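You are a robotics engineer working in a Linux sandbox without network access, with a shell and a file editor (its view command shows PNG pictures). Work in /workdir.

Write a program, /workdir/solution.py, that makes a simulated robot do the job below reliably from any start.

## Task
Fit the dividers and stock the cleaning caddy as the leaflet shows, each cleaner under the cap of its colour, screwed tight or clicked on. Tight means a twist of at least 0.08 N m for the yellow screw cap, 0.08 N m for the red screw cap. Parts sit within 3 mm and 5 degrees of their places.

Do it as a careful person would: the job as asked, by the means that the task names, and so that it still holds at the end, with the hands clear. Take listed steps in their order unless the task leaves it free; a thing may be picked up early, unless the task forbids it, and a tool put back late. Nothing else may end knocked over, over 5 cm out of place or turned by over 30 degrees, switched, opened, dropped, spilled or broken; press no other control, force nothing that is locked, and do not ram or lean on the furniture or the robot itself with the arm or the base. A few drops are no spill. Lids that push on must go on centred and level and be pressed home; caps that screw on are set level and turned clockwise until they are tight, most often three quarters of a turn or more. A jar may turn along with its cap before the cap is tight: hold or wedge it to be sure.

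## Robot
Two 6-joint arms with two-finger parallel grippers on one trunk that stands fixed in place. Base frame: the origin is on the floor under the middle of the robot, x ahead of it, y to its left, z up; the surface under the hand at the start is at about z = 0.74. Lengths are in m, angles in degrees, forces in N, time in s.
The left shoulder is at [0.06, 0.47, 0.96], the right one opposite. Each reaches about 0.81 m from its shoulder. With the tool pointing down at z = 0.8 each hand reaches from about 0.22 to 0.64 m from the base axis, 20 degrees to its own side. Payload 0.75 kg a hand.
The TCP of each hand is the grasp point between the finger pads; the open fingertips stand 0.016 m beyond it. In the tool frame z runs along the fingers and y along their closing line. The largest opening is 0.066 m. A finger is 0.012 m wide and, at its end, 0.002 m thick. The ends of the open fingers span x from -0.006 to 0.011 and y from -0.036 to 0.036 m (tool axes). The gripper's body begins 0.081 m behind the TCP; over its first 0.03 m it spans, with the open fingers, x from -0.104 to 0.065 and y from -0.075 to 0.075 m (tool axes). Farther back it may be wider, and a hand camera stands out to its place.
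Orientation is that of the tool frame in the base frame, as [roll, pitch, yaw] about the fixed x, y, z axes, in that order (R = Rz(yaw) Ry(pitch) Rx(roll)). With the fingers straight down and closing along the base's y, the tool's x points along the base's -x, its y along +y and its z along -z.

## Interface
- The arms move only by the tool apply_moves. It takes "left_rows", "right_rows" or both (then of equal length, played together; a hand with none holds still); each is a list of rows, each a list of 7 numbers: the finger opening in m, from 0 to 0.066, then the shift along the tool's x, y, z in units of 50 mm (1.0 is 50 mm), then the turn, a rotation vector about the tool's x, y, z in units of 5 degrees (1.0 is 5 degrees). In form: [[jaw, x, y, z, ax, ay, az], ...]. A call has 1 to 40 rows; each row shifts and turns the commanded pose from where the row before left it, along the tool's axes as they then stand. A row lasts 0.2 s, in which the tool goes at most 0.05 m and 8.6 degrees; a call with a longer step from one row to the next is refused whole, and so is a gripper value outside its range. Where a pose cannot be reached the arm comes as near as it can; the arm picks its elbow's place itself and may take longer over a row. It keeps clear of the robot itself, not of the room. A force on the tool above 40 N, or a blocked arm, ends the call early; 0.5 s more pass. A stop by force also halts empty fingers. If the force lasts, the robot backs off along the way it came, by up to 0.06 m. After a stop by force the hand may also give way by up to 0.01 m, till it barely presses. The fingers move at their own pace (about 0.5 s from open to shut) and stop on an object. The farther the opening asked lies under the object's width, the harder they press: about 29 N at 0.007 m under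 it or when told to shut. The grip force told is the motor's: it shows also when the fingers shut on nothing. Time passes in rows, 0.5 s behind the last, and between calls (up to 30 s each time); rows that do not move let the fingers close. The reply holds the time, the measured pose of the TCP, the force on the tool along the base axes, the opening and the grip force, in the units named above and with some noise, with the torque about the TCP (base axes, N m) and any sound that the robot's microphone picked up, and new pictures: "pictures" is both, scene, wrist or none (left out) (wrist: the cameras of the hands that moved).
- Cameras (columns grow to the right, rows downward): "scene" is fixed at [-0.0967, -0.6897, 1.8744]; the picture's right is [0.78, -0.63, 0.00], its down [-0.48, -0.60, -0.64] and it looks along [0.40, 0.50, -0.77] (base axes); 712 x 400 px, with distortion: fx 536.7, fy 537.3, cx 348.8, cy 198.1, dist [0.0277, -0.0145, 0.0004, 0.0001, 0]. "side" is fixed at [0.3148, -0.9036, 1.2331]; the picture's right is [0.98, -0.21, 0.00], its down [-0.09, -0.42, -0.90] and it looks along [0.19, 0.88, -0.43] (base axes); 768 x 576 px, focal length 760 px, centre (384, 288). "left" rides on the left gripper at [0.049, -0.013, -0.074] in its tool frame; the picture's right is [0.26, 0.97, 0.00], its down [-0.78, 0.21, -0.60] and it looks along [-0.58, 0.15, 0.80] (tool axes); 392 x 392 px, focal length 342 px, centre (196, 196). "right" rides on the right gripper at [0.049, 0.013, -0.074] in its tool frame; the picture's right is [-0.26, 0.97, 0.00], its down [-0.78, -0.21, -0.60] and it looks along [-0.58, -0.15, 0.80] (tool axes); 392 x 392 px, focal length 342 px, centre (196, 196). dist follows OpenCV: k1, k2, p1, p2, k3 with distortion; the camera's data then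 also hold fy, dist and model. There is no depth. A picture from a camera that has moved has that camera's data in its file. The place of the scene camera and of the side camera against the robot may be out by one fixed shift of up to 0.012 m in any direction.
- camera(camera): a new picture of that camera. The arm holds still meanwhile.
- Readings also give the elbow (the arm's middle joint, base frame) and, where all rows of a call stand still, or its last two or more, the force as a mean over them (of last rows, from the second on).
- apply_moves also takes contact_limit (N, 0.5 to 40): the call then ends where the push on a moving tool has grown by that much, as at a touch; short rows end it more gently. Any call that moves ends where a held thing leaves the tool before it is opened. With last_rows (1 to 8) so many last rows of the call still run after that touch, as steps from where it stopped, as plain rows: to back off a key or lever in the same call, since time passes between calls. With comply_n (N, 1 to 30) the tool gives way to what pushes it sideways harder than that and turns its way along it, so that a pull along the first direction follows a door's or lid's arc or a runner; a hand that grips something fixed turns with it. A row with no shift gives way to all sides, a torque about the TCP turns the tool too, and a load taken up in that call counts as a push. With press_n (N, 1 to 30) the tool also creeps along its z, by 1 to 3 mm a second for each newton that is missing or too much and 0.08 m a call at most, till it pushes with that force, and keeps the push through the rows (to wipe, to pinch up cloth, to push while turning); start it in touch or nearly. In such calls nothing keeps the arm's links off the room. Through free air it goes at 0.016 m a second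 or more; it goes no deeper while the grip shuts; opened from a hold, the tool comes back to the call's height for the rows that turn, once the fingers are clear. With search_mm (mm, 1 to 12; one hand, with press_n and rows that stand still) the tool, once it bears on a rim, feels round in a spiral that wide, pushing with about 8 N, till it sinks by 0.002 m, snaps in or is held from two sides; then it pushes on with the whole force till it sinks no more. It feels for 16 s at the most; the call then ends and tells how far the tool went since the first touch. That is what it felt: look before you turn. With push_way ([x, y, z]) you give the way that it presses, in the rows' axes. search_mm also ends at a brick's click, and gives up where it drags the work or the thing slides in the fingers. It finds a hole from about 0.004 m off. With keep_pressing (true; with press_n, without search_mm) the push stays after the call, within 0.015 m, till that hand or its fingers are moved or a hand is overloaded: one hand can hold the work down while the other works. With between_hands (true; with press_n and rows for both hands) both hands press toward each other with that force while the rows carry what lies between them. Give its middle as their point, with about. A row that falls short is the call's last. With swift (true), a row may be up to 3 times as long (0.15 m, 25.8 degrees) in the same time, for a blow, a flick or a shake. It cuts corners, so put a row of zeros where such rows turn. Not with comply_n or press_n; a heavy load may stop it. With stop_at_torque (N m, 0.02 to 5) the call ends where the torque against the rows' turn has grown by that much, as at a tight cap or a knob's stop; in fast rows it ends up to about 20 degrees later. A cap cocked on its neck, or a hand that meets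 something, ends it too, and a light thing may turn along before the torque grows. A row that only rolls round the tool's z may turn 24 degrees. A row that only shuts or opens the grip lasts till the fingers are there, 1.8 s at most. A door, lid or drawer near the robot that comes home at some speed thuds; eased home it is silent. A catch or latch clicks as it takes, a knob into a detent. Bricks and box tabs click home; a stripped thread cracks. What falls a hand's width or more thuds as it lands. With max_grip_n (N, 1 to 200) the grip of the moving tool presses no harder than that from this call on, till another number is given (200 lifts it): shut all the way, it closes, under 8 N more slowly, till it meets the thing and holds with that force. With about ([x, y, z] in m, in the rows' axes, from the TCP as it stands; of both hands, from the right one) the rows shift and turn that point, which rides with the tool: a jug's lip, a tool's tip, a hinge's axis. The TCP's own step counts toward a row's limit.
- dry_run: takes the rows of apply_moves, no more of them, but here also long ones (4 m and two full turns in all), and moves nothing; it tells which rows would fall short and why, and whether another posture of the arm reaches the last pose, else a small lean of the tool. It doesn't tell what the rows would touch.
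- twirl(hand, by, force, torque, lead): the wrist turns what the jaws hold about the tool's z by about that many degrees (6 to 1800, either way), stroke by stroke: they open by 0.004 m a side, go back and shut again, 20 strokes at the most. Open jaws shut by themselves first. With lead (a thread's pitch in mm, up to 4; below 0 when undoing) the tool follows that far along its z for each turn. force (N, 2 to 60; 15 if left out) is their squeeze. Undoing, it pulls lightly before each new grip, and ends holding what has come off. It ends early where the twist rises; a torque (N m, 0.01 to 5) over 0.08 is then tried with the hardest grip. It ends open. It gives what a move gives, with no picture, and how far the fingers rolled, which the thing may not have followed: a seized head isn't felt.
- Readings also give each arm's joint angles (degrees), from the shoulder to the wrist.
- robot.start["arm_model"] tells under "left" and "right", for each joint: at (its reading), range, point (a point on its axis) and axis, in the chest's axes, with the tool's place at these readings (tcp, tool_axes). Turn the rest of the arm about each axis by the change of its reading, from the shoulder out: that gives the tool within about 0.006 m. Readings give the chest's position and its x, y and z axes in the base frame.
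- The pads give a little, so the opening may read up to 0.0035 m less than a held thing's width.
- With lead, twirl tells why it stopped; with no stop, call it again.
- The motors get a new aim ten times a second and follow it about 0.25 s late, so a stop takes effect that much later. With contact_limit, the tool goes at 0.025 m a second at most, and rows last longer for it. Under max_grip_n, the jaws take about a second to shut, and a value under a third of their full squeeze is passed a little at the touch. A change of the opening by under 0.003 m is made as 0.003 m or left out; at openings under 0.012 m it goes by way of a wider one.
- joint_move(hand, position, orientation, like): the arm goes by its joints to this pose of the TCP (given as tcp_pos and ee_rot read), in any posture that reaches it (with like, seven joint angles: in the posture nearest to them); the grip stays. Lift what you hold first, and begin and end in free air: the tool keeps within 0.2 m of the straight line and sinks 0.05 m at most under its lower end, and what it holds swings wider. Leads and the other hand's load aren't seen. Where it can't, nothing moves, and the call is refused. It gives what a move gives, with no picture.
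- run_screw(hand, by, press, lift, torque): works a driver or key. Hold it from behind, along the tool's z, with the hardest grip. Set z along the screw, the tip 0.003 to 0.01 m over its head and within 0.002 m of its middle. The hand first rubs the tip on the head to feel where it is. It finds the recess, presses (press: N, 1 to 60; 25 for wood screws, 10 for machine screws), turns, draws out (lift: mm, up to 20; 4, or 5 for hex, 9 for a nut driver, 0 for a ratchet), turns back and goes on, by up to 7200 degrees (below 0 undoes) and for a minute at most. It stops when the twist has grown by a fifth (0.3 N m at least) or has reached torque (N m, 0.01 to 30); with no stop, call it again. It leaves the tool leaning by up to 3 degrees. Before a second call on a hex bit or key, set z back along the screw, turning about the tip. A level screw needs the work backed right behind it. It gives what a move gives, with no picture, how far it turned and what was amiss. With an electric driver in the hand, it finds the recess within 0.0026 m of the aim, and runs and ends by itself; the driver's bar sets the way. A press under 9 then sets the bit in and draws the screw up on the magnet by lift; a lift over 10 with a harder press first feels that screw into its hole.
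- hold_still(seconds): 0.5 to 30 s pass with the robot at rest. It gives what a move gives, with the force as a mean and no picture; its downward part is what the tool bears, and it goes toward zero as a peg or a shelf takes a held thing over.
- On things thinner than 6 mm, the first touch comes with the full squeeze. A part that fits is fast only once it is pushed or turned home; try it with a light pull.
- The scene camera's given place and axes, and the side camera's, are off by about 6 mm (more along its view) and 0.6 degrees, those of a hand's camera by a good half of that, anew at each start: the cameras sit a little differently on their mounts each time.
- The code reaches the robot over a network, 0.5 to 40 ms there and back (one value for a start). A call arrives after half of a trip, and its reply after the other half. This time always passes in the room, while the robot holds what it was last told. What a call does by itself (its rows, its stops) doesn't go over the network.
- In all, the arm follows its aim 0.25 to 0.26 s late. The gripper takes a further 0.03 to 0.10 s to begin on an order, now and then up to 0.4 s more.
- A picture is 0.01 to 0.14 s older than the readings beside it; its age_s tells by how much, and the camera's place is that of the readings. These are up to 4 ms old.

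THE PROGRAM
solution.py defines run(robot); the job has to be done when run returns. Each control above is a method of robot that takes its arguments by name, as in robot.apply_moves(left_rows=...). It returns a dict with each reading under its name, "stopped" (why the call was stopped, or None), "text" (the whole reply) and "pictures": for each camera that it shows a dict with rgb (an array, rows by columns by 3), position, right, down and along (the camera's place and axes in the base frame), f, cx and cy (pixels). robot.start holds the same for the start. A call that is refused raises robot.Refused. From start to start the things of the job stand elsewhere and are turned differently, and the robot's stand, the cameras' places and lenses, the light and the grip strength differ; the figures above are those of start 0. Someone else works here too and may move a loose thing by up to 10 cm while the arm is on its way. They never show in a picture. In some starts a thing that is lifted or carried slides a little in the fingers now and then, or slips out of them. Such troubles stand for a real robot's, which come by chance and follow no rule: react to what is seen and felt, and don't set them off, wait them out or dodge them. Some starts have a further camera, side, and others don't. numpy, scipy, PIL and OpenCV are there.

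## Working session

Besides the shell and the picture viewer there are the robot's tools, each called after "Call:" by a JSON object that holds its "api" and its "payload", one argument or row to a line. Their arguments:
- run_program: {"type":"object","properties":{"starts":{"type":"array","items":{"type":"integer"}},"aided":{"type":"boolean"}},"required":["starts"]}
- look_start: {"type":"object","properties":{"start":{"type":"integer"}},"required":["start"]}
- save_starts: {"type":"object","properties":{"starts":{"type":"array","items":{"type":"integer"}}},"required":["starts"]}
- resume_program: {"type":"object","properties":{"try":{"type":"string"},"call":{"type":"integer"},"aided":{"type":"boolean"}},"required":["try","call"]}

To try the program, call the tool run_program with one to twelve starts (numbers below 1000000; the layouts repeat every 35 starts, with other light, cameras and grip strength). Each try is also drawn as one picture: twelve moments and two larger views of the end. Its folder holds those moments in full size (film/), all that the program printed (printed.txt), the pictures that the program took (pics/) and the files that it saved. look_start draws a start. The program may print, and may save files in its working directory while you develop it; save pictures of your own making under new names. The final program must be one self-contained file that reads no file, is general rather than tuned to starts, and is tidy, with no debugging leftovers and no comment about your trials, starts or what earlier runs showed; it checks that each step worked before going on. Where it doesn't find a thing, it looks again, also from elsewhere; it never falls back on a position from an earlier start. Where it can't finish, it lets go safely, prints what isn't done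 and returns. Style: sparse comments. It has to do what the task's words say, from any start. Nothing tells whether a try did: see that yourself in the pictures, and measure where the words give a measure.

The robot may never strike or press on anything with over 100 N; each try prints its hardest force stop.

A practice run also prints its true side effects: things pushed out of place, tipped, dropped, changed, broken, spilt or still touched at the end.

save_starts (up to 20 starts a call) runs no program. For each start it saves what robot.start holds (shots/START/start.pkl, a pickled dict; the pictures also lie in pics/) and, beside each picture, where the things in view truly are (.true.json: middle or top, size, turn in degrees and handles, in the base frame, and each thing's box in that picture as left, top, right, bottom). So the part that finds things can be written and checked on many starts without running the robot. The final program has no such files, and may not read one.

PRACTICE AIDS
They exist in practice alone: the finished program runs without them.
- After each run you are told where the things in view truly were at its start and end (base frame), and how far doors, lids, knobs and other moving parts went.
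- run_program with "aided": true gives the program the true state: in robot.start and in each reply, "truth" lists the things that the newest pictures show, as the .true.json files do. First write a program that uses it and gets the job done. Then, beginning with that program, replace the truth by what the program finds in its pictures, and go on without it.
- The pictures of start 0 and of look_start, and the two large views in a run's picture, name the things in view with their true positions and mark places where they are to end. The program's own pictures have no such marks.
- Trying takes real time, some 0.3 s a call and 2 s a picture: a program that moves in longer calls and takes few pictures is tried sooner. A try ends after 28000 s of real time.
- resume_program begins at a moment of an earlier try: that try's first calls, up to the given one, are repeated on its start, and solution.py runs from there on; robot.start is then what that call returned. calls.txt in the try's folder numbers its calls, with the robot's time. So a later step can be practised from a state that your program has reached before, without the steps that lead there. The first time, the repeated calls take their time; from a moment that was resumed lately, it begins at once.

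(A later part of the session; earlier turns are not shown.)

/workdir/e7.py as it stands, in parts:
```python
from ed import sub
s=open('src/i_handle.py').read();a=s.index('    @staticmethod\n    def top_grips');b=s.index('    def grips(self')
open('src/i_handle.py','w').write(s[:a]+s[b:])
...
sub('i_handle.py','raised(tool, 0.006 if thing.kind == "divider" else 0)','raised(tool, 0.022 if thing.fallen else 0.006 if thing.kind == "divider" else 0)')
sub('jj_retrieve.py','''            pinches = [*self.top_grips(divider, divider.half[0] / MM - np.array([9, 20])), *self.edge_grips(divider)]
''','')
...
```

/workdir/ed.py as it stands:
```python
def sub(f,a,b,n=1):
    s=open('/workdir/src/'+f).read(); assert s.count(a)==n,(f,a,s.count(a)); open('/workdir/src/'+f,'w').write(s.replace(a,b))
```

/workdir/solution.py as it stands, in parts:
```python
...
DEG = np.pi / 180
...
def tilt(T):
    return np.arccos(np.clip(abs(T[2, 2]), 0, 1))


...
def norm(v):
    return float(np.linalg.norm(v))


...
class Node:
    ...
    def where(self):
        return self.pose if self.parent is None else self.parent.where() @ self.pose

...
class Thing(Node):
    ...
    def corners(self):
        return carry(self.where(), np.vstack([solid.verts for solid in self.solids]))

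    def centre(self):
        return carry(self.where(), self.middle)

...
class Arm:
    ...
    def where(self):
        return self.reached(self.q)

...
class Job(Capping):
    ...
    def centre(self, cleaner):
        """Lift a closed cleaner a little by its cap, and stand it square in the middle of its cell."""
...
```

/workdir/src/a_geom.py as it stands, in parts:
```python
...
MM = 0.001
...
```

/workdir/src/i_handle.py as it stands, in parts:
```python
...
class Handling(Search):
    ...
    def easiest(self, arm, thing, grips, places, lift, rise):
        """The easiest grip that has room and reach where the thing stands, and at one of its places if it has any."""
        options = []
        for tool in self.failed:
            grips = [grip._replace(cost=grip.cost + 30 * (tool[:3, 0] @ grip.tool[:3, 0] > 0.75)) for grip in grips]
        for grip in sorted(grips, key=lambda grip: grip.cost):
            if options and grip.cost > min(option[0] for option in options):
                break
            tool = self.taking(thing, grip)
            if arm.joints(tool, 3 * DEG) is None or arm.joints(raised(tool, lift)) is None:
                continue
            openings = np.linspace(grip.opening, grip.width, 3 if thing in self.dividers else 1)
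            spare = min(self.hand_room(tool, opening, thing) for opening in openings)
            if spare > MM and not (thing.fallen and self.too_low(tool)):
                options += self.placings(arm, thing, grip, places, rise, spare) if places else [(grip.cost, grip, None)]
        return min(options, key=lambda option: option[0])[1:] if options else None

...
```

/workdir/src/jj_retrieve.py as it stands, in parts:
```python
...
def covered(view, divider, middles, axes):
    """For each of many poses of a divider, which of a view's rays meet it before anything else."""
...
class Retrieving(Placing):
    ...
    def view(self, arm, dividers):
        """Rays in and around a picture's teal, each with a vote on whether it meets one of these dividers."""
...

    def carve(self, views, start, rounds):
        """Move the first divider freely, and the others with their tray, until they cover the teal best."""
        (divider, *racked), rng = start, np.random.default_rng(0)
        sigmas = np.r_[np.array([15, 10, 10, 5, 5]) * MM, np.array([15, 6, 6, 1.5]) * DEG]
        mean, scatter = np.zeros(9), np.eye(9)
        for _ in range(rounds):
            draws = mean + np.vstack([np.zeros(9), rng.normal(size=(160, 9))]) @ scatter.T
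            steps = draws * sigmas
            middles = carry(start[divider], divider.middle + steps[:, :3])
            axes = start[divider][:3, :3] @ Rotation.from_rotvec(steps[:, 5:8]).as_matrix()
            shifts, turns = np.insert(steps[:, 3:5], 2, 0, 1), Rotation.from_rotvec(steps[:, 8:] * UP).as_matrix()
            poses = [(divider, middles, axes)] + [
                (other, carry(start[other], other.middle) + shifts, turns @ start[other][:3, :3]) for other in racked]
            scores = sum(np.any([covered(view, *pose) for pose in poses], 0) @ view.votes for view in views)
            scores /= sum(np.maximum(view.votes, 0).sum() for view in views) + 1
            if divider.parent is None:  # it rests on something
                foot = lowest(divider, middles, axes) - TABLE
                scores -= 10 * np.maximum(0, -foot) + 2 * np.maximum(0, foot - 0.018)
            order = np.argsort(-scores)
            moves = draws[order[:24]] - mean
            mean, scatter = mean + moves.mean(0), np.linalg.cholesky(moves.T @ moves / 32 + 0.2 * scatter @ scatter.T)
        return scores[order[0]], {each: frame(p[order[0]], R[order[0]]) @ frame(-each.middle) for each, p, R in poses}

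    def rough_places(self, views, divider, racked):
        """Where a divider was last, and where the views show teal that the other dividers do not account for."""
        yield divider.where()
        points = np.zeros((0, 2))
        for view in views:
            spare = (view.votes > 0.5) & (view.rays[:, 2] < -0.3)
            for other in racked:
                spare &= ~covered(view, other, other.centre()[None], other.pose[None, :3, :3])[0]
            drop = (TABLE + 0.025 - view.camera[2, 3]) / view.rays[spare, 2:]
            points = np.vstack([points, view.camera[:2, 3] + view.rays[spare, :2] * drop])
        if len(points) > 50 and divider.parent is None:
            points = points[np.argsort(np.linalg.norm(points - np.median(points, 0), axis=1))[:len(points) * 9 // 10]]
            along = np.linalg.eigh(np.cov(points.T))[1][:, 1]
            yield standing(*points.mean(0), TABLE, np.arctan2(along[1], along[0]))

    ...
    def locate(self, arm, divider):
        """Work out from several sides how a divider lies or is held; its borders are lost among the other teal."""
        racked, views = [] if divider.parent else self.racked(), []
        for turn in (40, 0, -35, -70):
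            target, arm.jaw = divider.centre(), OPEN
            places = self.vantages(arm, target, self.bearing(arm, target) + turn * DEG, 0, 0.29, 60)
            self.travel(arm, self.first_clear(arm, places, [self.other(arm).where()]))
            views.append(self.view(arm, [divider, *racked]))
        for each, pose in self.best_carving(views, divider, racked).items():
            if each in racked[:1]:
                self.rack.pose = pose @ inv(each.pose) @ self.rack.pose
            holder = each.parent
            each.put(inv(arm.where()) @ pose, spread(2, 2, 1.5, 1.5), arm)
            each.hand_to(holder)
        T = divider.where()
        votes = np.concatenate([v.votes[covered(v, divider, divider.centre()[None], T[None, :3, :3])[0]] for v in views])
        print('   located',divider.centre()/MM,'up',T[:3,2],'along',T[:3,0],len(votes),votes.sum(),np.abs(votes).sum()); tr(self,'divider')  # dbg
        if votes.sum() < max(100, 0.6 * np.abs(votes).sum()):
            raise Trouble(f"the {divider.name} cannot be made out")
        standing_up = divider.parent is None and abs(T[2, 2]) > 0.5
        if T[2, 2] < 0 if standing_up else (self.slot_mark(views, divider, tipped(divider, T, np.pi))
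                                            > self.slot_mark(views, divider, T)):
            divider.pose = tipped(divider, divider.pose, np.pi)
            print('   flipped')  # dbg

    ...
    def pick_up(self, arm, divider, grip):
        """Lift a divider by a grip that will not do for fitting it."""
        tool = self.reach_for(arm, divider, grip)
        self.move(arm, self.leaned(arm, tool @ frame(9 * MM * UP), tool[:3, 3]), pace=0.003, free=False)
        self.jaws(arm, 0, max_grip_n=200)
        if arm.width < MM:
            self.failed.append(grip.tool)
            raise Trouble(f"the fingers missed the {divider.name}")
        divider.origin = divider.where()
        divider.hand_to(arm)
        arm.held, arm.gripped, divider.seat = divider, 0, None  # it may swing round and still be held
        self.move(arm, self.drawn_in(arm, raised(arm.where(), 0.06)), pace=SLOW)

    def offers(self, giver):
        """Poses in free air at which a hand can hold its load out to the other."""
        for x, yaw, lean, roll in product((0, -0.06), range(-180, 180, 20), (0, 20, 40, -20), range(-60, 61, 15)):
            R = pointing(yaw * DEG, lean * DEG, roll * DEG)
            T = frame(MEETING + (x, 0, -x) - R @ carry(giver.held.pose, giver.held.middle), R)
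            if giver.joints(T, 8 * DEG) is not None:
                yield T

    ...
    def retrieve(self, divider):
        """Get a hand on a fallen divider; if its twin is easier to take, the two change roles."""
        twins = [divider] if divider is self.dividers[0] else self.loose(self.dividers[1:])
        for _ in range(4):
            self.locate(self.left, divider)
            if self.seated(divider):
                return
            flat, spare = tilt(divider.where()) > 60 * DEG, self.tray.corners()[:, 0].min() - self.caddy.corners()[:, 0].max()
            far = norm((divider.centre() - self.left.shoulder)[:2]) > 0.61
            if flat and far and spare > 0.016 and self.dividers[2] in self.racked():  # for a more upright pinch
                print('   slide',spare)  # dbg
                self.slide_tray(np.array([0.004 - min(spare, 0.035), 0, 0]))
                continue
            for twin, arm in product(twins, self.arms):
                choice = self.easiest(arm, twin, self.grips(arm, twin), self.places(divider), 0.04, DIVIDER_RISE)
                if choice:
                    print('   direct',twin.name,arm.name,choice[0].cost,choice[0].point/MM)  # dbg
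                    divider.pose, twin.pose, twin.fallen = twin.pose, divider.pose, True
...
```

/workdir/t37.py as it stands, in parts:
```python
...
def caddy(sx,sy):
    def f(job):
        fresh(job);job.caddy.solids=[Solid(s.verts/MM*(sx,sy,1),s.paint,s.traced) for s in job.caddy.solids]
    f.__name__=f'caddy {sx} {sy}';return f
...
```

```bash
cd /workdir && cat src/k_caps.py; cat build.py lint.py
```

```text
STROKE = 100 * DEG
TWIST = 0.15
PUSHES = (14, 21, 28, 33)


class Capping(Retrieving):
    """Screwing and clicking caps on, with the left hand."""

    def sweep(self, cap, centre):
        """The tool's poses through that stroke about a screw cap which leaves the open fingers the most room."""
        options = []
        for yaw in np.radians(np.arange(-180, 180, 10)):
            poses = [frame(centre, pointing(yaw - turn)) for turn in np.linspace(0, STROKE, 7)]
            joints = [self.left.joints(T, 3 * DEG) for T in poses]
            if all(q is not None for q in joints) and np.abs(np.diff(joints, axis=0)).max() < 1:
                room = min(self.room(carry(T, hand_skin(OPEN)), [cap, self.host(cap)]) for T in poses)
                options.append((min(room, 0.012) - 0.002 * abs(joints[3][5]), poses))
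        if not options:
            raise Trouble(f"the {cap.name} is out of reach")
        return max(options, key=lambda option: option[0])[1]

    @staticmethod
    def held_square(cap):
        return tilt(cap.pose) < 4.5 * DEG and norm(inv(cap.pose)[:2, 3]) < 4 * MM

    def set_on(self, cap):
        """Lower a cap until it rests on its cleaner; returns whether the hand holds it ready for turning."""
        arm, cleaner, sweep = self.left, self.host(cap), ()
        rest, above = CAP_RESTS[cleaner.kind] - CAP_SEATS[cleaner.kind], cleaner.height - CAP_SEATS[cleaner.kind]
        self.take(arm, cap, above + 0.012, above + 0.018)
        if cap.kind == "screw cap" and self.held_square(cap):
            sweep = self.sweep(cap, self.over(arm, rest)[:3, 3])
            cap.seat = standing(*cap.seat[:3, 3], heading(inv(cleaner.where()) @ sweep[0] @ cap.pose))
        self.bring(arm, above + 0.018, sweep)
        for _ in range(2):
            self.line_up(arm, above + 0.006, 1.3 * MM)
            self.move(arm, self.over(arm, rest - 0.002), pace=0.003, free=False)
            cleaner.loosen(spread(1, 0, 0.5, 1))
            cap.slide(0.3)
            self.watch(cap)
            off = self.off(cap, raised(cap.seat, rest))
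            print('   set on',off/U); tr(self,cap.paint)  # dbg
            if norm(off[:2]) < 3 * MM and off[2] < 4.5 * MM and norm(off[3:5]) < 5 * DEG:
                return bool(sweep) and self.held_square(cap)
            self.move(arm, self.drawn_in(arm, raised(arm.where(), above + 0.01)), pace=SLOW, free=False)
            cleaner.loosen(spread(1, 0, 0.5, 1))
        raise Trouble(f"the {cap.name} does not sit level on the {cleaner.name}")

    def leave_on(self, cap, height):
        """The fingers have let go: the cap is taken to lie on its cleaner, which may have been shifted."""
        self.left.held = None
        cap.put(standing(0, 0, height), spread(0.7, 2.5, 1.5, 0), self.host(cap))
        self.host(cap).hand_to(self.caddy)
        self.stand(self.host(cap), CADDY_FLOOR, spread(3, 0.3, 0.2, 12 if cap.kind == "screw cap" else 1))
        self.caddy.loosen(spread(1, 0, 0, 0.5))

    def sits(self, cap, height):
        """Whether a cap lies level on its cleaner, no higher than this; in doubt it is looked at from other sides."""
        for k in range(3):
            if k:
                cap.loosen(spread(1, 3, 2, 0))
                self.post(self.left, cap, cap.centre(), [self.left.where()])
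            self.watch(cap)
            off = self.off(cap, standing(0, 0, height))
            print('   sits',off/U); tr(self,cap.paint)  # dbg
            if norm(off[:2]) < 3 * MM and off[2] < 3 * MM and norm(off[3:5]) < 5 * DEG:
                return True
        return False

    def lay_down(self, cap):
        rest = CAP_RESTS[self.host(cap).kind]
        self.let_go(self.left, self.host(cap), 0.035)
        self.leave_on(cap, rest)
        if not self.sits(cap, rest):
            raise Trouble(f"the {cap.name} lies askew")

    def fasten(self, cap):
        cap.put(standing(0, 0, CAP_SEATS[self.host(cap).kind]), spread(0.15, 0.4, 0.1, 0), self.host(cap))
        cap.fast = True

    def click_on(self, cap):
        arm, cleaner = self.left, self.host(cap)
        if cap.parent is not cleaner or not self.sits(cap, CAP_RESTS[cleaner.kind]):
            self.heard = ""
            self.set_on(cap)
            self.lay_down(cap)
        if "snap" not in self.heard:
            self.press(arm, cap.top(), PUSHES, "snap")
            self.leave_on(cap, CAP_SEATS[cleaner.kind])
        if not self.sits(cap, CAP_SEATS[cleaner.kind]) or "snap" not in self.heard:
            raise Trouble(f"the {cap.name} does not click on")
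        self.fasten(cap)

    def straddle(self, cap):
        """Bring the open fingers down on both sides of a screw cap that lies on its bottle."""
        arm = self.left
        sweep, arm.jaw = self.sweep(cap, cap.top()), 2 * cap.half[0] + 0.016
        self.approach(arm, self.drawn_in(arm, raised(sweep[0], 0.03)), cap, cap.centre(), sweep)
        self.move(arm, sweep[0], pace=SLOW)
        self.settle(arm, sweep[0], within=2 * MM, tries=2)

    def screw_on(self, cap):
        """Turn the cap stroke by stroke; it is tight when the bottle, wedged in its cell, stops three in a row."""
        arm, bottle, stops = self.left, self.host(cap), 0
        if cap.parent is not bottle and not self.set_on(cap):
            self.lay_down(cap)
        if cap.parent is bottle:
            self.straddle(cap)
        start = raised(arm.where(), min(0, cap.top()[2] - arm.where()[2, 3]) - 0.002)
        self.leave_on(cap, CAP_SEATS["bottle"] + 0.002)
        for stroke in range(16):
            if stroke:
                arm.jaw = 2 * cap.half[0] + 0.014
                self.move(arm, start, free=False)
            reply = self.call("twirl", hand=arm.name, by=STROKE / DEG, force=15, torque=TWIST, lead=3)
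            arm.jaw, stopped = min(arm.width, OPEN), reply["stopped"] or ""
            self.take_aim(arm)
            if "nothing" in stopped:
                raise Trouble(f"the fingers have lost the {cap.name}")
            stops = stops + 1 if "torque asked" in stopped else 0
            if stops == 3:
                break
        self.move(arm, self.drawn_in(arm, raised(arm.where(), 0.04)), pace=0.015)
        self.jaws(arm, OPEN)
        ran_down = stops == 3 and stroke > 7
        if not self.sits(cap, (CAP_RESTS if ran_down else CAP_SEATS)["bottle"]):
            self.unscrew(cap)
            raise Trouble(f"the {cap.name} did not take the thread")
        if stops < 3:
            raise Trouble(f"the {cap.name} is not tight yet")
        self.fasten(cap)

    def unscrew(self, cap):
        arm = self.left
        self.straddle(cap)
        self.call("twirl", hand=arm.name, by=-900, force=20, lead=-3)
        if arm.width < 2 * cap.half[0] + 0.003:
            arm.jaw, arm.held, arm.gripped = 0, cap, arm.width
            cap.put(frame(PAD * UP + UP * 0.7 * cap.height, pointing(0)), spread(2, 3, 2, 0), arm)
        else:
            arm.jaw = min(arm.width, OPEN)
        self.take_aim(arm)
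import glob,sys
def source(debug=True):
    s='\n\n'.join(open(f).read().rstrip()+'\n' for f in sorted(glob.glob('/workdir/src/*.py')))
    return s if debug else '\n'.join(l for l in s.split('\n') if not l.endswith('# dbg'))
if __name__=='__main__':
    s=source(len(sys.argv)>1)
    for extra in sys.argv[1:]: s+='\n\n'+open(extra).read()
    open('/workdir/solution.py','w').write(s);compile(s,'solution.py','exec');print(len(s.split('\n')),'lines')
import ast,sys,collections,builtins
src=open('solution.py').read();t=ast.parse(src)
used=collections.Counter()
for n in ast.walk(t):
    if isinstance(n,ast.Name) and isinstance(n.ctx,ast.Load): used[n.id]+=1
    if isinstance(n,ast.Attribute) and isinstance(n.ctx,ast.Load): used[n.attr]+=1
defined=set(dir(builtins))
for n in ast.walk(t):
    names=[]
    if isinstance(n,(ast.FunctionDef,ast.ClassDef)): names=[n.name]
    elif isinstance(n,ast.Name) and isinstance(n.ctx,ast.Store): names=[n.id]
    elif isinstance(n,ast.Attribute) and isinstance(n.ctx,ast.Store): names=[n.attr]
    elif isinstance(n,ast.alias): names=[n.asname or n.name]
    elif isinstance(n,ast.arg): defined.add(n.arg)
    for x in names:
        defined.add(x)
        if not used[x] and x not in('_','__init__','run'): print('unused',x,getattr(n,'lineno',0))
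for n in ast.walk(t):
    if isinstance(n,ast.Name) and n.id not in defined: print('undefined',n.id,n.lineno)
    if isinstance(n,ast.FunctionDef):
        loads={m.id for m in ast.walk(n) if isinstance(m,ast.Name) and isinstance(m.ctx,ast.Load)}
        for m in ast.walk(n):
            x=m.id if isinstance(m,ast.Name) and isinstance(m.ctx,ast.Store) else m.arg if isinstance(m,ast.arg) else None
            if x and x not in loads and x!='_': print('unused local',n.name,x,m.lineno)
for i,l in enumerate(src.split('\n'),1):
    if len(l)>120: print('long',i,len(l),l.strip()[:70])
```

```bash
cd /workdir && for f in runs/04*/full.txt; do awk -v f=$f '/^   pinch/{p=1;c=0;s=$0} p&&/^\[[0-9]+\]/{ if ($0 ~ / g[1-9][0-9]/){c++; match($0,/w0\.[0-9]+/); s=s" "substr($0,RSTART,RLENGTH); if(c==3){print f,s;p=0}} } p&&/^trouble/{print f,s,$0;p=0}' $f; done | sed 's/  */ /g' | cut -c1-200
```

```text
runs/040_start4001/full.txt pinch left 25.684252606989855 [ 72.80 0.00 27.95] 0.05495986920850711 w0.0528 w0.0528 w0.0528
runs/040_start4003/full.txt pinch left 42.05194509050766 [ 91.80 0.00 27.95] 0.05462037769736924 w0.0504 w0.0 trouble: stopped on the way: stopped in row 4 (left hand): the held thing left the tool; t
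runs/041_start4002/full.txt pinch left 6.931659210670233 [ 19.40 0.00 27.95] 0.055891163147351805 w0.055 w0.055 w0.055
runs/041_start4003/full.txt pinch left 18.27628215125787 [ 44.40 0.00 27.95] 0.05569651684787232 w0.0551 w0.0551 w0.0551
runs/043_start4004/full.txt pinch left 44.02848261664011 [-61.80 0.00 27.95] 0.050922545722103446 w0.0018 w0.0018 w0.0018
runs/043_start4004/full.txt pinch left 13.965160470122758 [-44.40 0.00 27.95] 0.05589751234080796 w0.0552 w0.0552 w0.0552
runs/043_start4005/full.txt pinch left 51.016 [ 91.80 0.00 45.00] 0.003 w0.0022 w0.0021 w0.0021
runs/043_start4006/full.txt pinch left 42.78153676070793 [ 44.40 0.00 27.95] 0.05544922550671353 w0.0546 w0.0546 w0.0
runs/043_start4006/full.txt pinch left 18.732662627093703 [ 44.40 0.00 27.95] 0.055891774901351506 w0.055 w0.055 w0.055
runs/043_start4007/full.txt pinch left 22.656702691364625 [ 44.40 0.00 27.95] 0.055863570118529327 w0.0549 w0.0549 w0.0549
runs/044_start4008/full.txt pinch left 23.900053755093253 [-44.40 0.00 27.95] 0.0558492445601869 w0.0549 w0.0549 w0.0549
runs/044_start4009/full.txt pinch left 51.36185057375124 [ 44.40 0.00 27.95] 0.05455566156361339 w0.054 w0.054 w0.054
runs/044_start4011/full.txt pinch left 27.152070441389526 [ 70.80 0.00 27.95] 0.05589935292871276 w0.0549 w0.0549 w0.0549
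runs/044_start4011/full.txt pinch left 15.178144236909388 [-44.40 0.00 27.95] 0.05587165236135795 w0.0157 w0.0154 trouble: stopped on the way: stopped in row 7 (left hand): the force on the tool passe
runs/044_start4011/full.txt pinch left 26.716888949512665 [ 44.40 0.00 27.95] 0.05537497781262597 trouble: the fingers do not come down around the short divider 2
runs/044_start4011/full.txt pinch left 41.01511359830204 [ 44.40 0.00 27.95] 0.0533620003662545 trouble: the fingers do not come down around the short divider 2
runs/044_start4011/full.txt pinch left 82.30238063862545 [ 44.40 0.00 27.95] 0.052982006296665676 trouble: the fingers do not come down around the short divider 2
runs/044_start4011/full.txt pinch left 83.3184817739747 [ 44.40 0.00 27.95] 0.05300119105240874 trouble: the fingers do not come down around the short divider 2
runs/044_start4011/full.txt pinch left 113.49039955933824 [ 44.40 0.00 27.95] 0.05296274642064261 trouble: the fingers do not come down around the short divider 2
runs/044_start4011/full.txt pinch left 113.89965807619456 [ 44.40 0.00 27.95] 0.05298004706833329 trouble: the fingers do not come down around the short divider 2
runs/044_start4012/full.txt pinch left 36.885652711887985 [ 44.40 0.00 27.95] 0.05585393222884293 w0.0549 w0.0549 w0.0549
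```

```bash
cd /workdir && python3 - <<'E'
from ed import sub
sub('jj_retrieve.py','''        if arm.width < MM:
            self.failed''','''        if not (arm.width > grip.width - 0.012 or MM < arm.width < 3 * MM):  # it may have flipped onto its faces
            self.failed''')
sub('i_handle.py','''            grips = [grip._replace(cost=grip.cost + 30 * (tool[:3, 0] @ grip.tool[:3, 0] > 0.75)) for grip in grips]
''','''            grips = [grip._replace(cost=grip.cost + 30 * (tool[:3, 0] @ grip.tool[:3, 0] > 0.75)
                                   + 20 * (thing.fallen and abs((tool - grip.tool)[0, 3]) < 6 * MM)) for grip in grips]
''')
E
python3 build.py && python3 lint.py; for r in 035_start2029 037_start3035 038_start3034 038_start3042 038_start3026; do echo == $r; cat runs/$r/printed.txt | cut -c1-220; done; head -5 runs/038_start3042/calls.txt
```

```text
2453 lines
unused local carve self 1826
unused local rough_places self 1849
unused local offers self 1939
undefined refusal 1049
undefined trouble 2391
long 1902 121 votes = np.concatenate([v.votes[covered(v, divider, divider.centre()[N
long 2002 126 flat, spare = tilt(divider.where()) > 60 * DEG, self.tray.corners()[:,
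== 035_start2029
trouble: the purple shaker has slipped
the purple shaker slipped out
the caddy is stocked
== 037_start3035
trouble: stopped on the way: stopped in row 3 (right hand): the held thing left the tool; the commanded pose is now the measured one
the blue can slipped out
the caddy is stocked
== 038_start3034
trouble: stopped on the way: stopped in row 7 (right hand): the held thing left the tool; the commanded pose is now the measured one
the caddy slipped out
trouble: the long divider does not go down
trouble: stopped on the way: stopped in row 3 (left hand): the held thing left the tool; the commanded pose is now the measured one
the short divider 2 slipped out
the caddy is stocked
== 038_start3042
trouble: stopped on the way: stopped in row 6 (right hand): the held thing left the tool; the commanded pose is now the measured one
the caddy slipped out
trouble: stopped on the way: stopped in row 3 (right hand): the held thing left the tool; the commanded pose is now the measured one
the blue can slipped out
the caddy is stocked
== 038_start3026
trouble: stopped on the way: stopped in row 1 (left hand): the held thing left the tool; the commanded pose is now the measured one
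the long divider slipped out
trouble: the long divider is not where it was
trouble: the long divider is not where it was
trouble: the fingers missed the long divider
trouble: the fingers missed the long divider
trouble: the fingers missed the long divider
not done: fit the long divider; fit the short divider 1; fit the short divider 2; stock the yellow bottle; stock the blue can; stock the orange can; stock the green shaker; stock the purple shaker; stock the red bottle; 
1 1.8 s apply_moves
2 1.8 s camera
3 1.9 s camera
4 4.2 s apply_moves
5 4.2 s camera
```

```bash
cd /workdir && cat x5.py; for r in runs/039*; do echo == $r; grep -E "TRUE|DROP|drop" $r/printed.txt | cut -c1-150 | head -40; done
```

```text
# data for fallen things: the dev program lets things go on purpose, then takes views
def drop(job,arm,thing,rng):
    T=arm.where()
    if thing in job.dividers:
        far=rng.random()<0.4
        if far: job.move(arm,job.drawn_in(arm,raised(T,0.04)));T=arm.where()
        d=np.array([-rng.uniform(0.08,0.2),-rng.uniform(0,0.05),0]) if far else np.array([-rng.uniform(0,0.012),rng.uniform(-.005,.005),0])
        job.move(arm,job.drawn_in(arm,nudge(T,np.r_[d,0,0,rng.uniform(-1,1)*(0.4 if far else 0.1)])))
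    else:
        k=job.cleaners.index(thing);p=np.array([[.45,-.1],[.3,-.3],[.6,-.1],[.34,-.45],[.45,-.2],[.53,-.38]][k])
        job.travel(arm,frame((*p,T[2,3]+0.01),T[:3,:3]));T=arm.where()
        for _ in range(20):
            a=rng.uniform(0,6.3);G=nudge(T,np.r_[0,0,-0.02,np.cos(a)*.55,np.sin(a)*.55,0])
            if arm.joints(G,3*DEG) is not None: break
        job.move(arm,G)
    job.jaws(arm,OPEN);arm.held=None;thing.hand_to(None);job.stand(thing,TABLE+TRAY,spread(10,2,.2,10))
def run(robot):
    job=Job(Logged(robot));rng=np.random.default_rng(int(abs(robot.start['left_tcp_pos'][0])*1e4))
    job.attempt(job.prepare,job.caddy);job.attempt(job.fetch_caddy,job.caddy)
    for thing in job.dividers+job.cleaners:
        arm=job.hand_for(thing)
        try:
            job.travel(job.other(arm),job.home(job.other(arm)))
            if thing in job.dividers and thing is not job.dividers[0]: job.seek(arm,thing)
            job.take(arm,thing,0.04,0.08);drop(job,arm,thing,rng);job.come_clear()
        except Trouble as t:
            print('trouble',t);job.come_clear();continue
        tag=thing.name.replace(' ','_');r=job.robot.camera(camera='scene');tt=[t for t in r['truth'] if thing.name.startswith(t['name'])]
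        c=thing.centre()
        if tt and thing in job.cleaners: c=tt[0]['centre']
        checkpoint(job,tag);V=[]
        for turn in (0,40,-40):
            job.travel(arm,job.overview(arm,*c[:2],turn));V.append(job.robot.camera(camera=arm.name))
        pickle.dump((V,r['truth']),open(f'views_{tag}.pkl','wb'));print('DROP',tag,[(t['centre'],t['yaw'],t['tilt']) for t in tt])
        thing.pose=None
== runs/039_start3010
DROP long_divider [([0.665, 0.167, 0.784], -91.0, 10)]
DROP short_divider_1 [([0.609, 0.18, 0.761], -90.0, 57), ([0.578, 0.169, 0.772], -90.0, 0)]
DROP short_divider_2 [([0.606, 0.18, 0.761], -90.0, 59), ([0.599, 0.191, 0.768], -90.0, 73)]
DROP yellow_bottle [([0.468, -0.1, 0.796], -23.0, 0)]
DROP blue_can [([0.308, -0.343, 0.803], -92.0, 0)]
DROP green_shaker [([0.588, -0.455, 0.792], -90.0, 0)]
DROP purple_shaker [([0.477, -0.201, 0.767], -46.0, 90)]
DROP red_bottle [([0.478, -0.404, 0.8], -86.0, 0)]
== runs/039_start3026
DROP long_divider [([0.634, 0.174, 0.771], -89.0, 20)]
DROP short_divider_2 [([0.588, 0.195, 0.772], -87.0, 0), ([0.549, 0.187, 0.772], -87.0, 0)]
DROP yellow_bottle [([0.495, -0.128, 0.796], -82.0, 0)]
DROP blue_can [([0.318, -0.252, 0.803], -69.0, 0)]
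DROP green_shaker [([0.588, -0.455, 0.792], -90.0, 0)]
DROP purple_shaker [([0.459, -0.159, 0.788], -106.0, 0)]
DROP red_bottle [([0.533, -0.388, 0.771], -89.0, 90)]
== runs/039_start3042
DROP long_divider [([0.661, 0.174, 0.772], -88.0, 0)]
DROP short_divider_1 [([0.597, 0.171, 0.768], -89.0, 35), ([0.58, 0.173, 0.772], -89.0, 4)]
DROP yellow_bottle [([0.401, -0.125, 0.796], -107.0, 0)]
DROP green_shaker [([0.588, -0.455, 0.792], -90.0, 0)]
DROP purple_shaker [([0.426, -0.173, 0.788], -97.0, 0)]
DROP red_bottle [([0.514, -0.422, 0.771], 69.0, 90)]
```

```bash
cd /workdir && python3 - <<'E'
from ed import sub
sub('jj_retrieve.py','''    def carve(self, views, start, rounds):''','''    @staticmethod
    def carve(views, start, rounds):''')
sub('jj_retrieve.py','''    def rough_places(self, views, divider, racked):''','''    @staticmethod
    def rough_places(views, divider, racked):''')
sub('jj_retrieve.py','''    def offers(self, giver):''','''    @staticmethod
    def offers(giver):''')
sub('jj_retrieve.py','''        T = divider.where()
        votes = np.concatenate([v.votes[covered(v, divider, divider.centre()[None], T[None, :3, :3])[0]] for v in views])
''','''        T, middle = divider.where(), divider.centre()
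        votes = np.concatenate([view.votes[covered(view, divider, middle[None], T[None, :3, :3])[0]] for view in views])
''')
sub('jj_retrieve.py','''            flat, spare = tilt(divider.where()) > 60 * DEG, self.tray.corners()[:, 0].min() - self.caddy.corners()[:, 0].max()
            far = norm((divider.centre() - self.left.shoulder)[:2]) > 0.61
''','''            flat, far = tilt(divider.where()) > 60 * DEG, norm((divider.centre() - self.left.shoulder)[:2]) > 0.61
            spare = self.tray.corners()[:, 0].min() - self.caddy.corners()[:, 0].max()
''')
E
python3 build.py && python3 lint.py; rm -rf src_045; cp -r src src_045; cp solution.py final_045.py; timeout 550 python3 dry.py 0 27 6 2>&1 | tail -12
```

```text
2456 lines
undefined refusal 1049
undefined trouble 2394
0 [] rows 2502 shots 169 32s []
27 [] rows 2579 shots 166 32s []
6 [] rows 2432 shots 165 27s []
```

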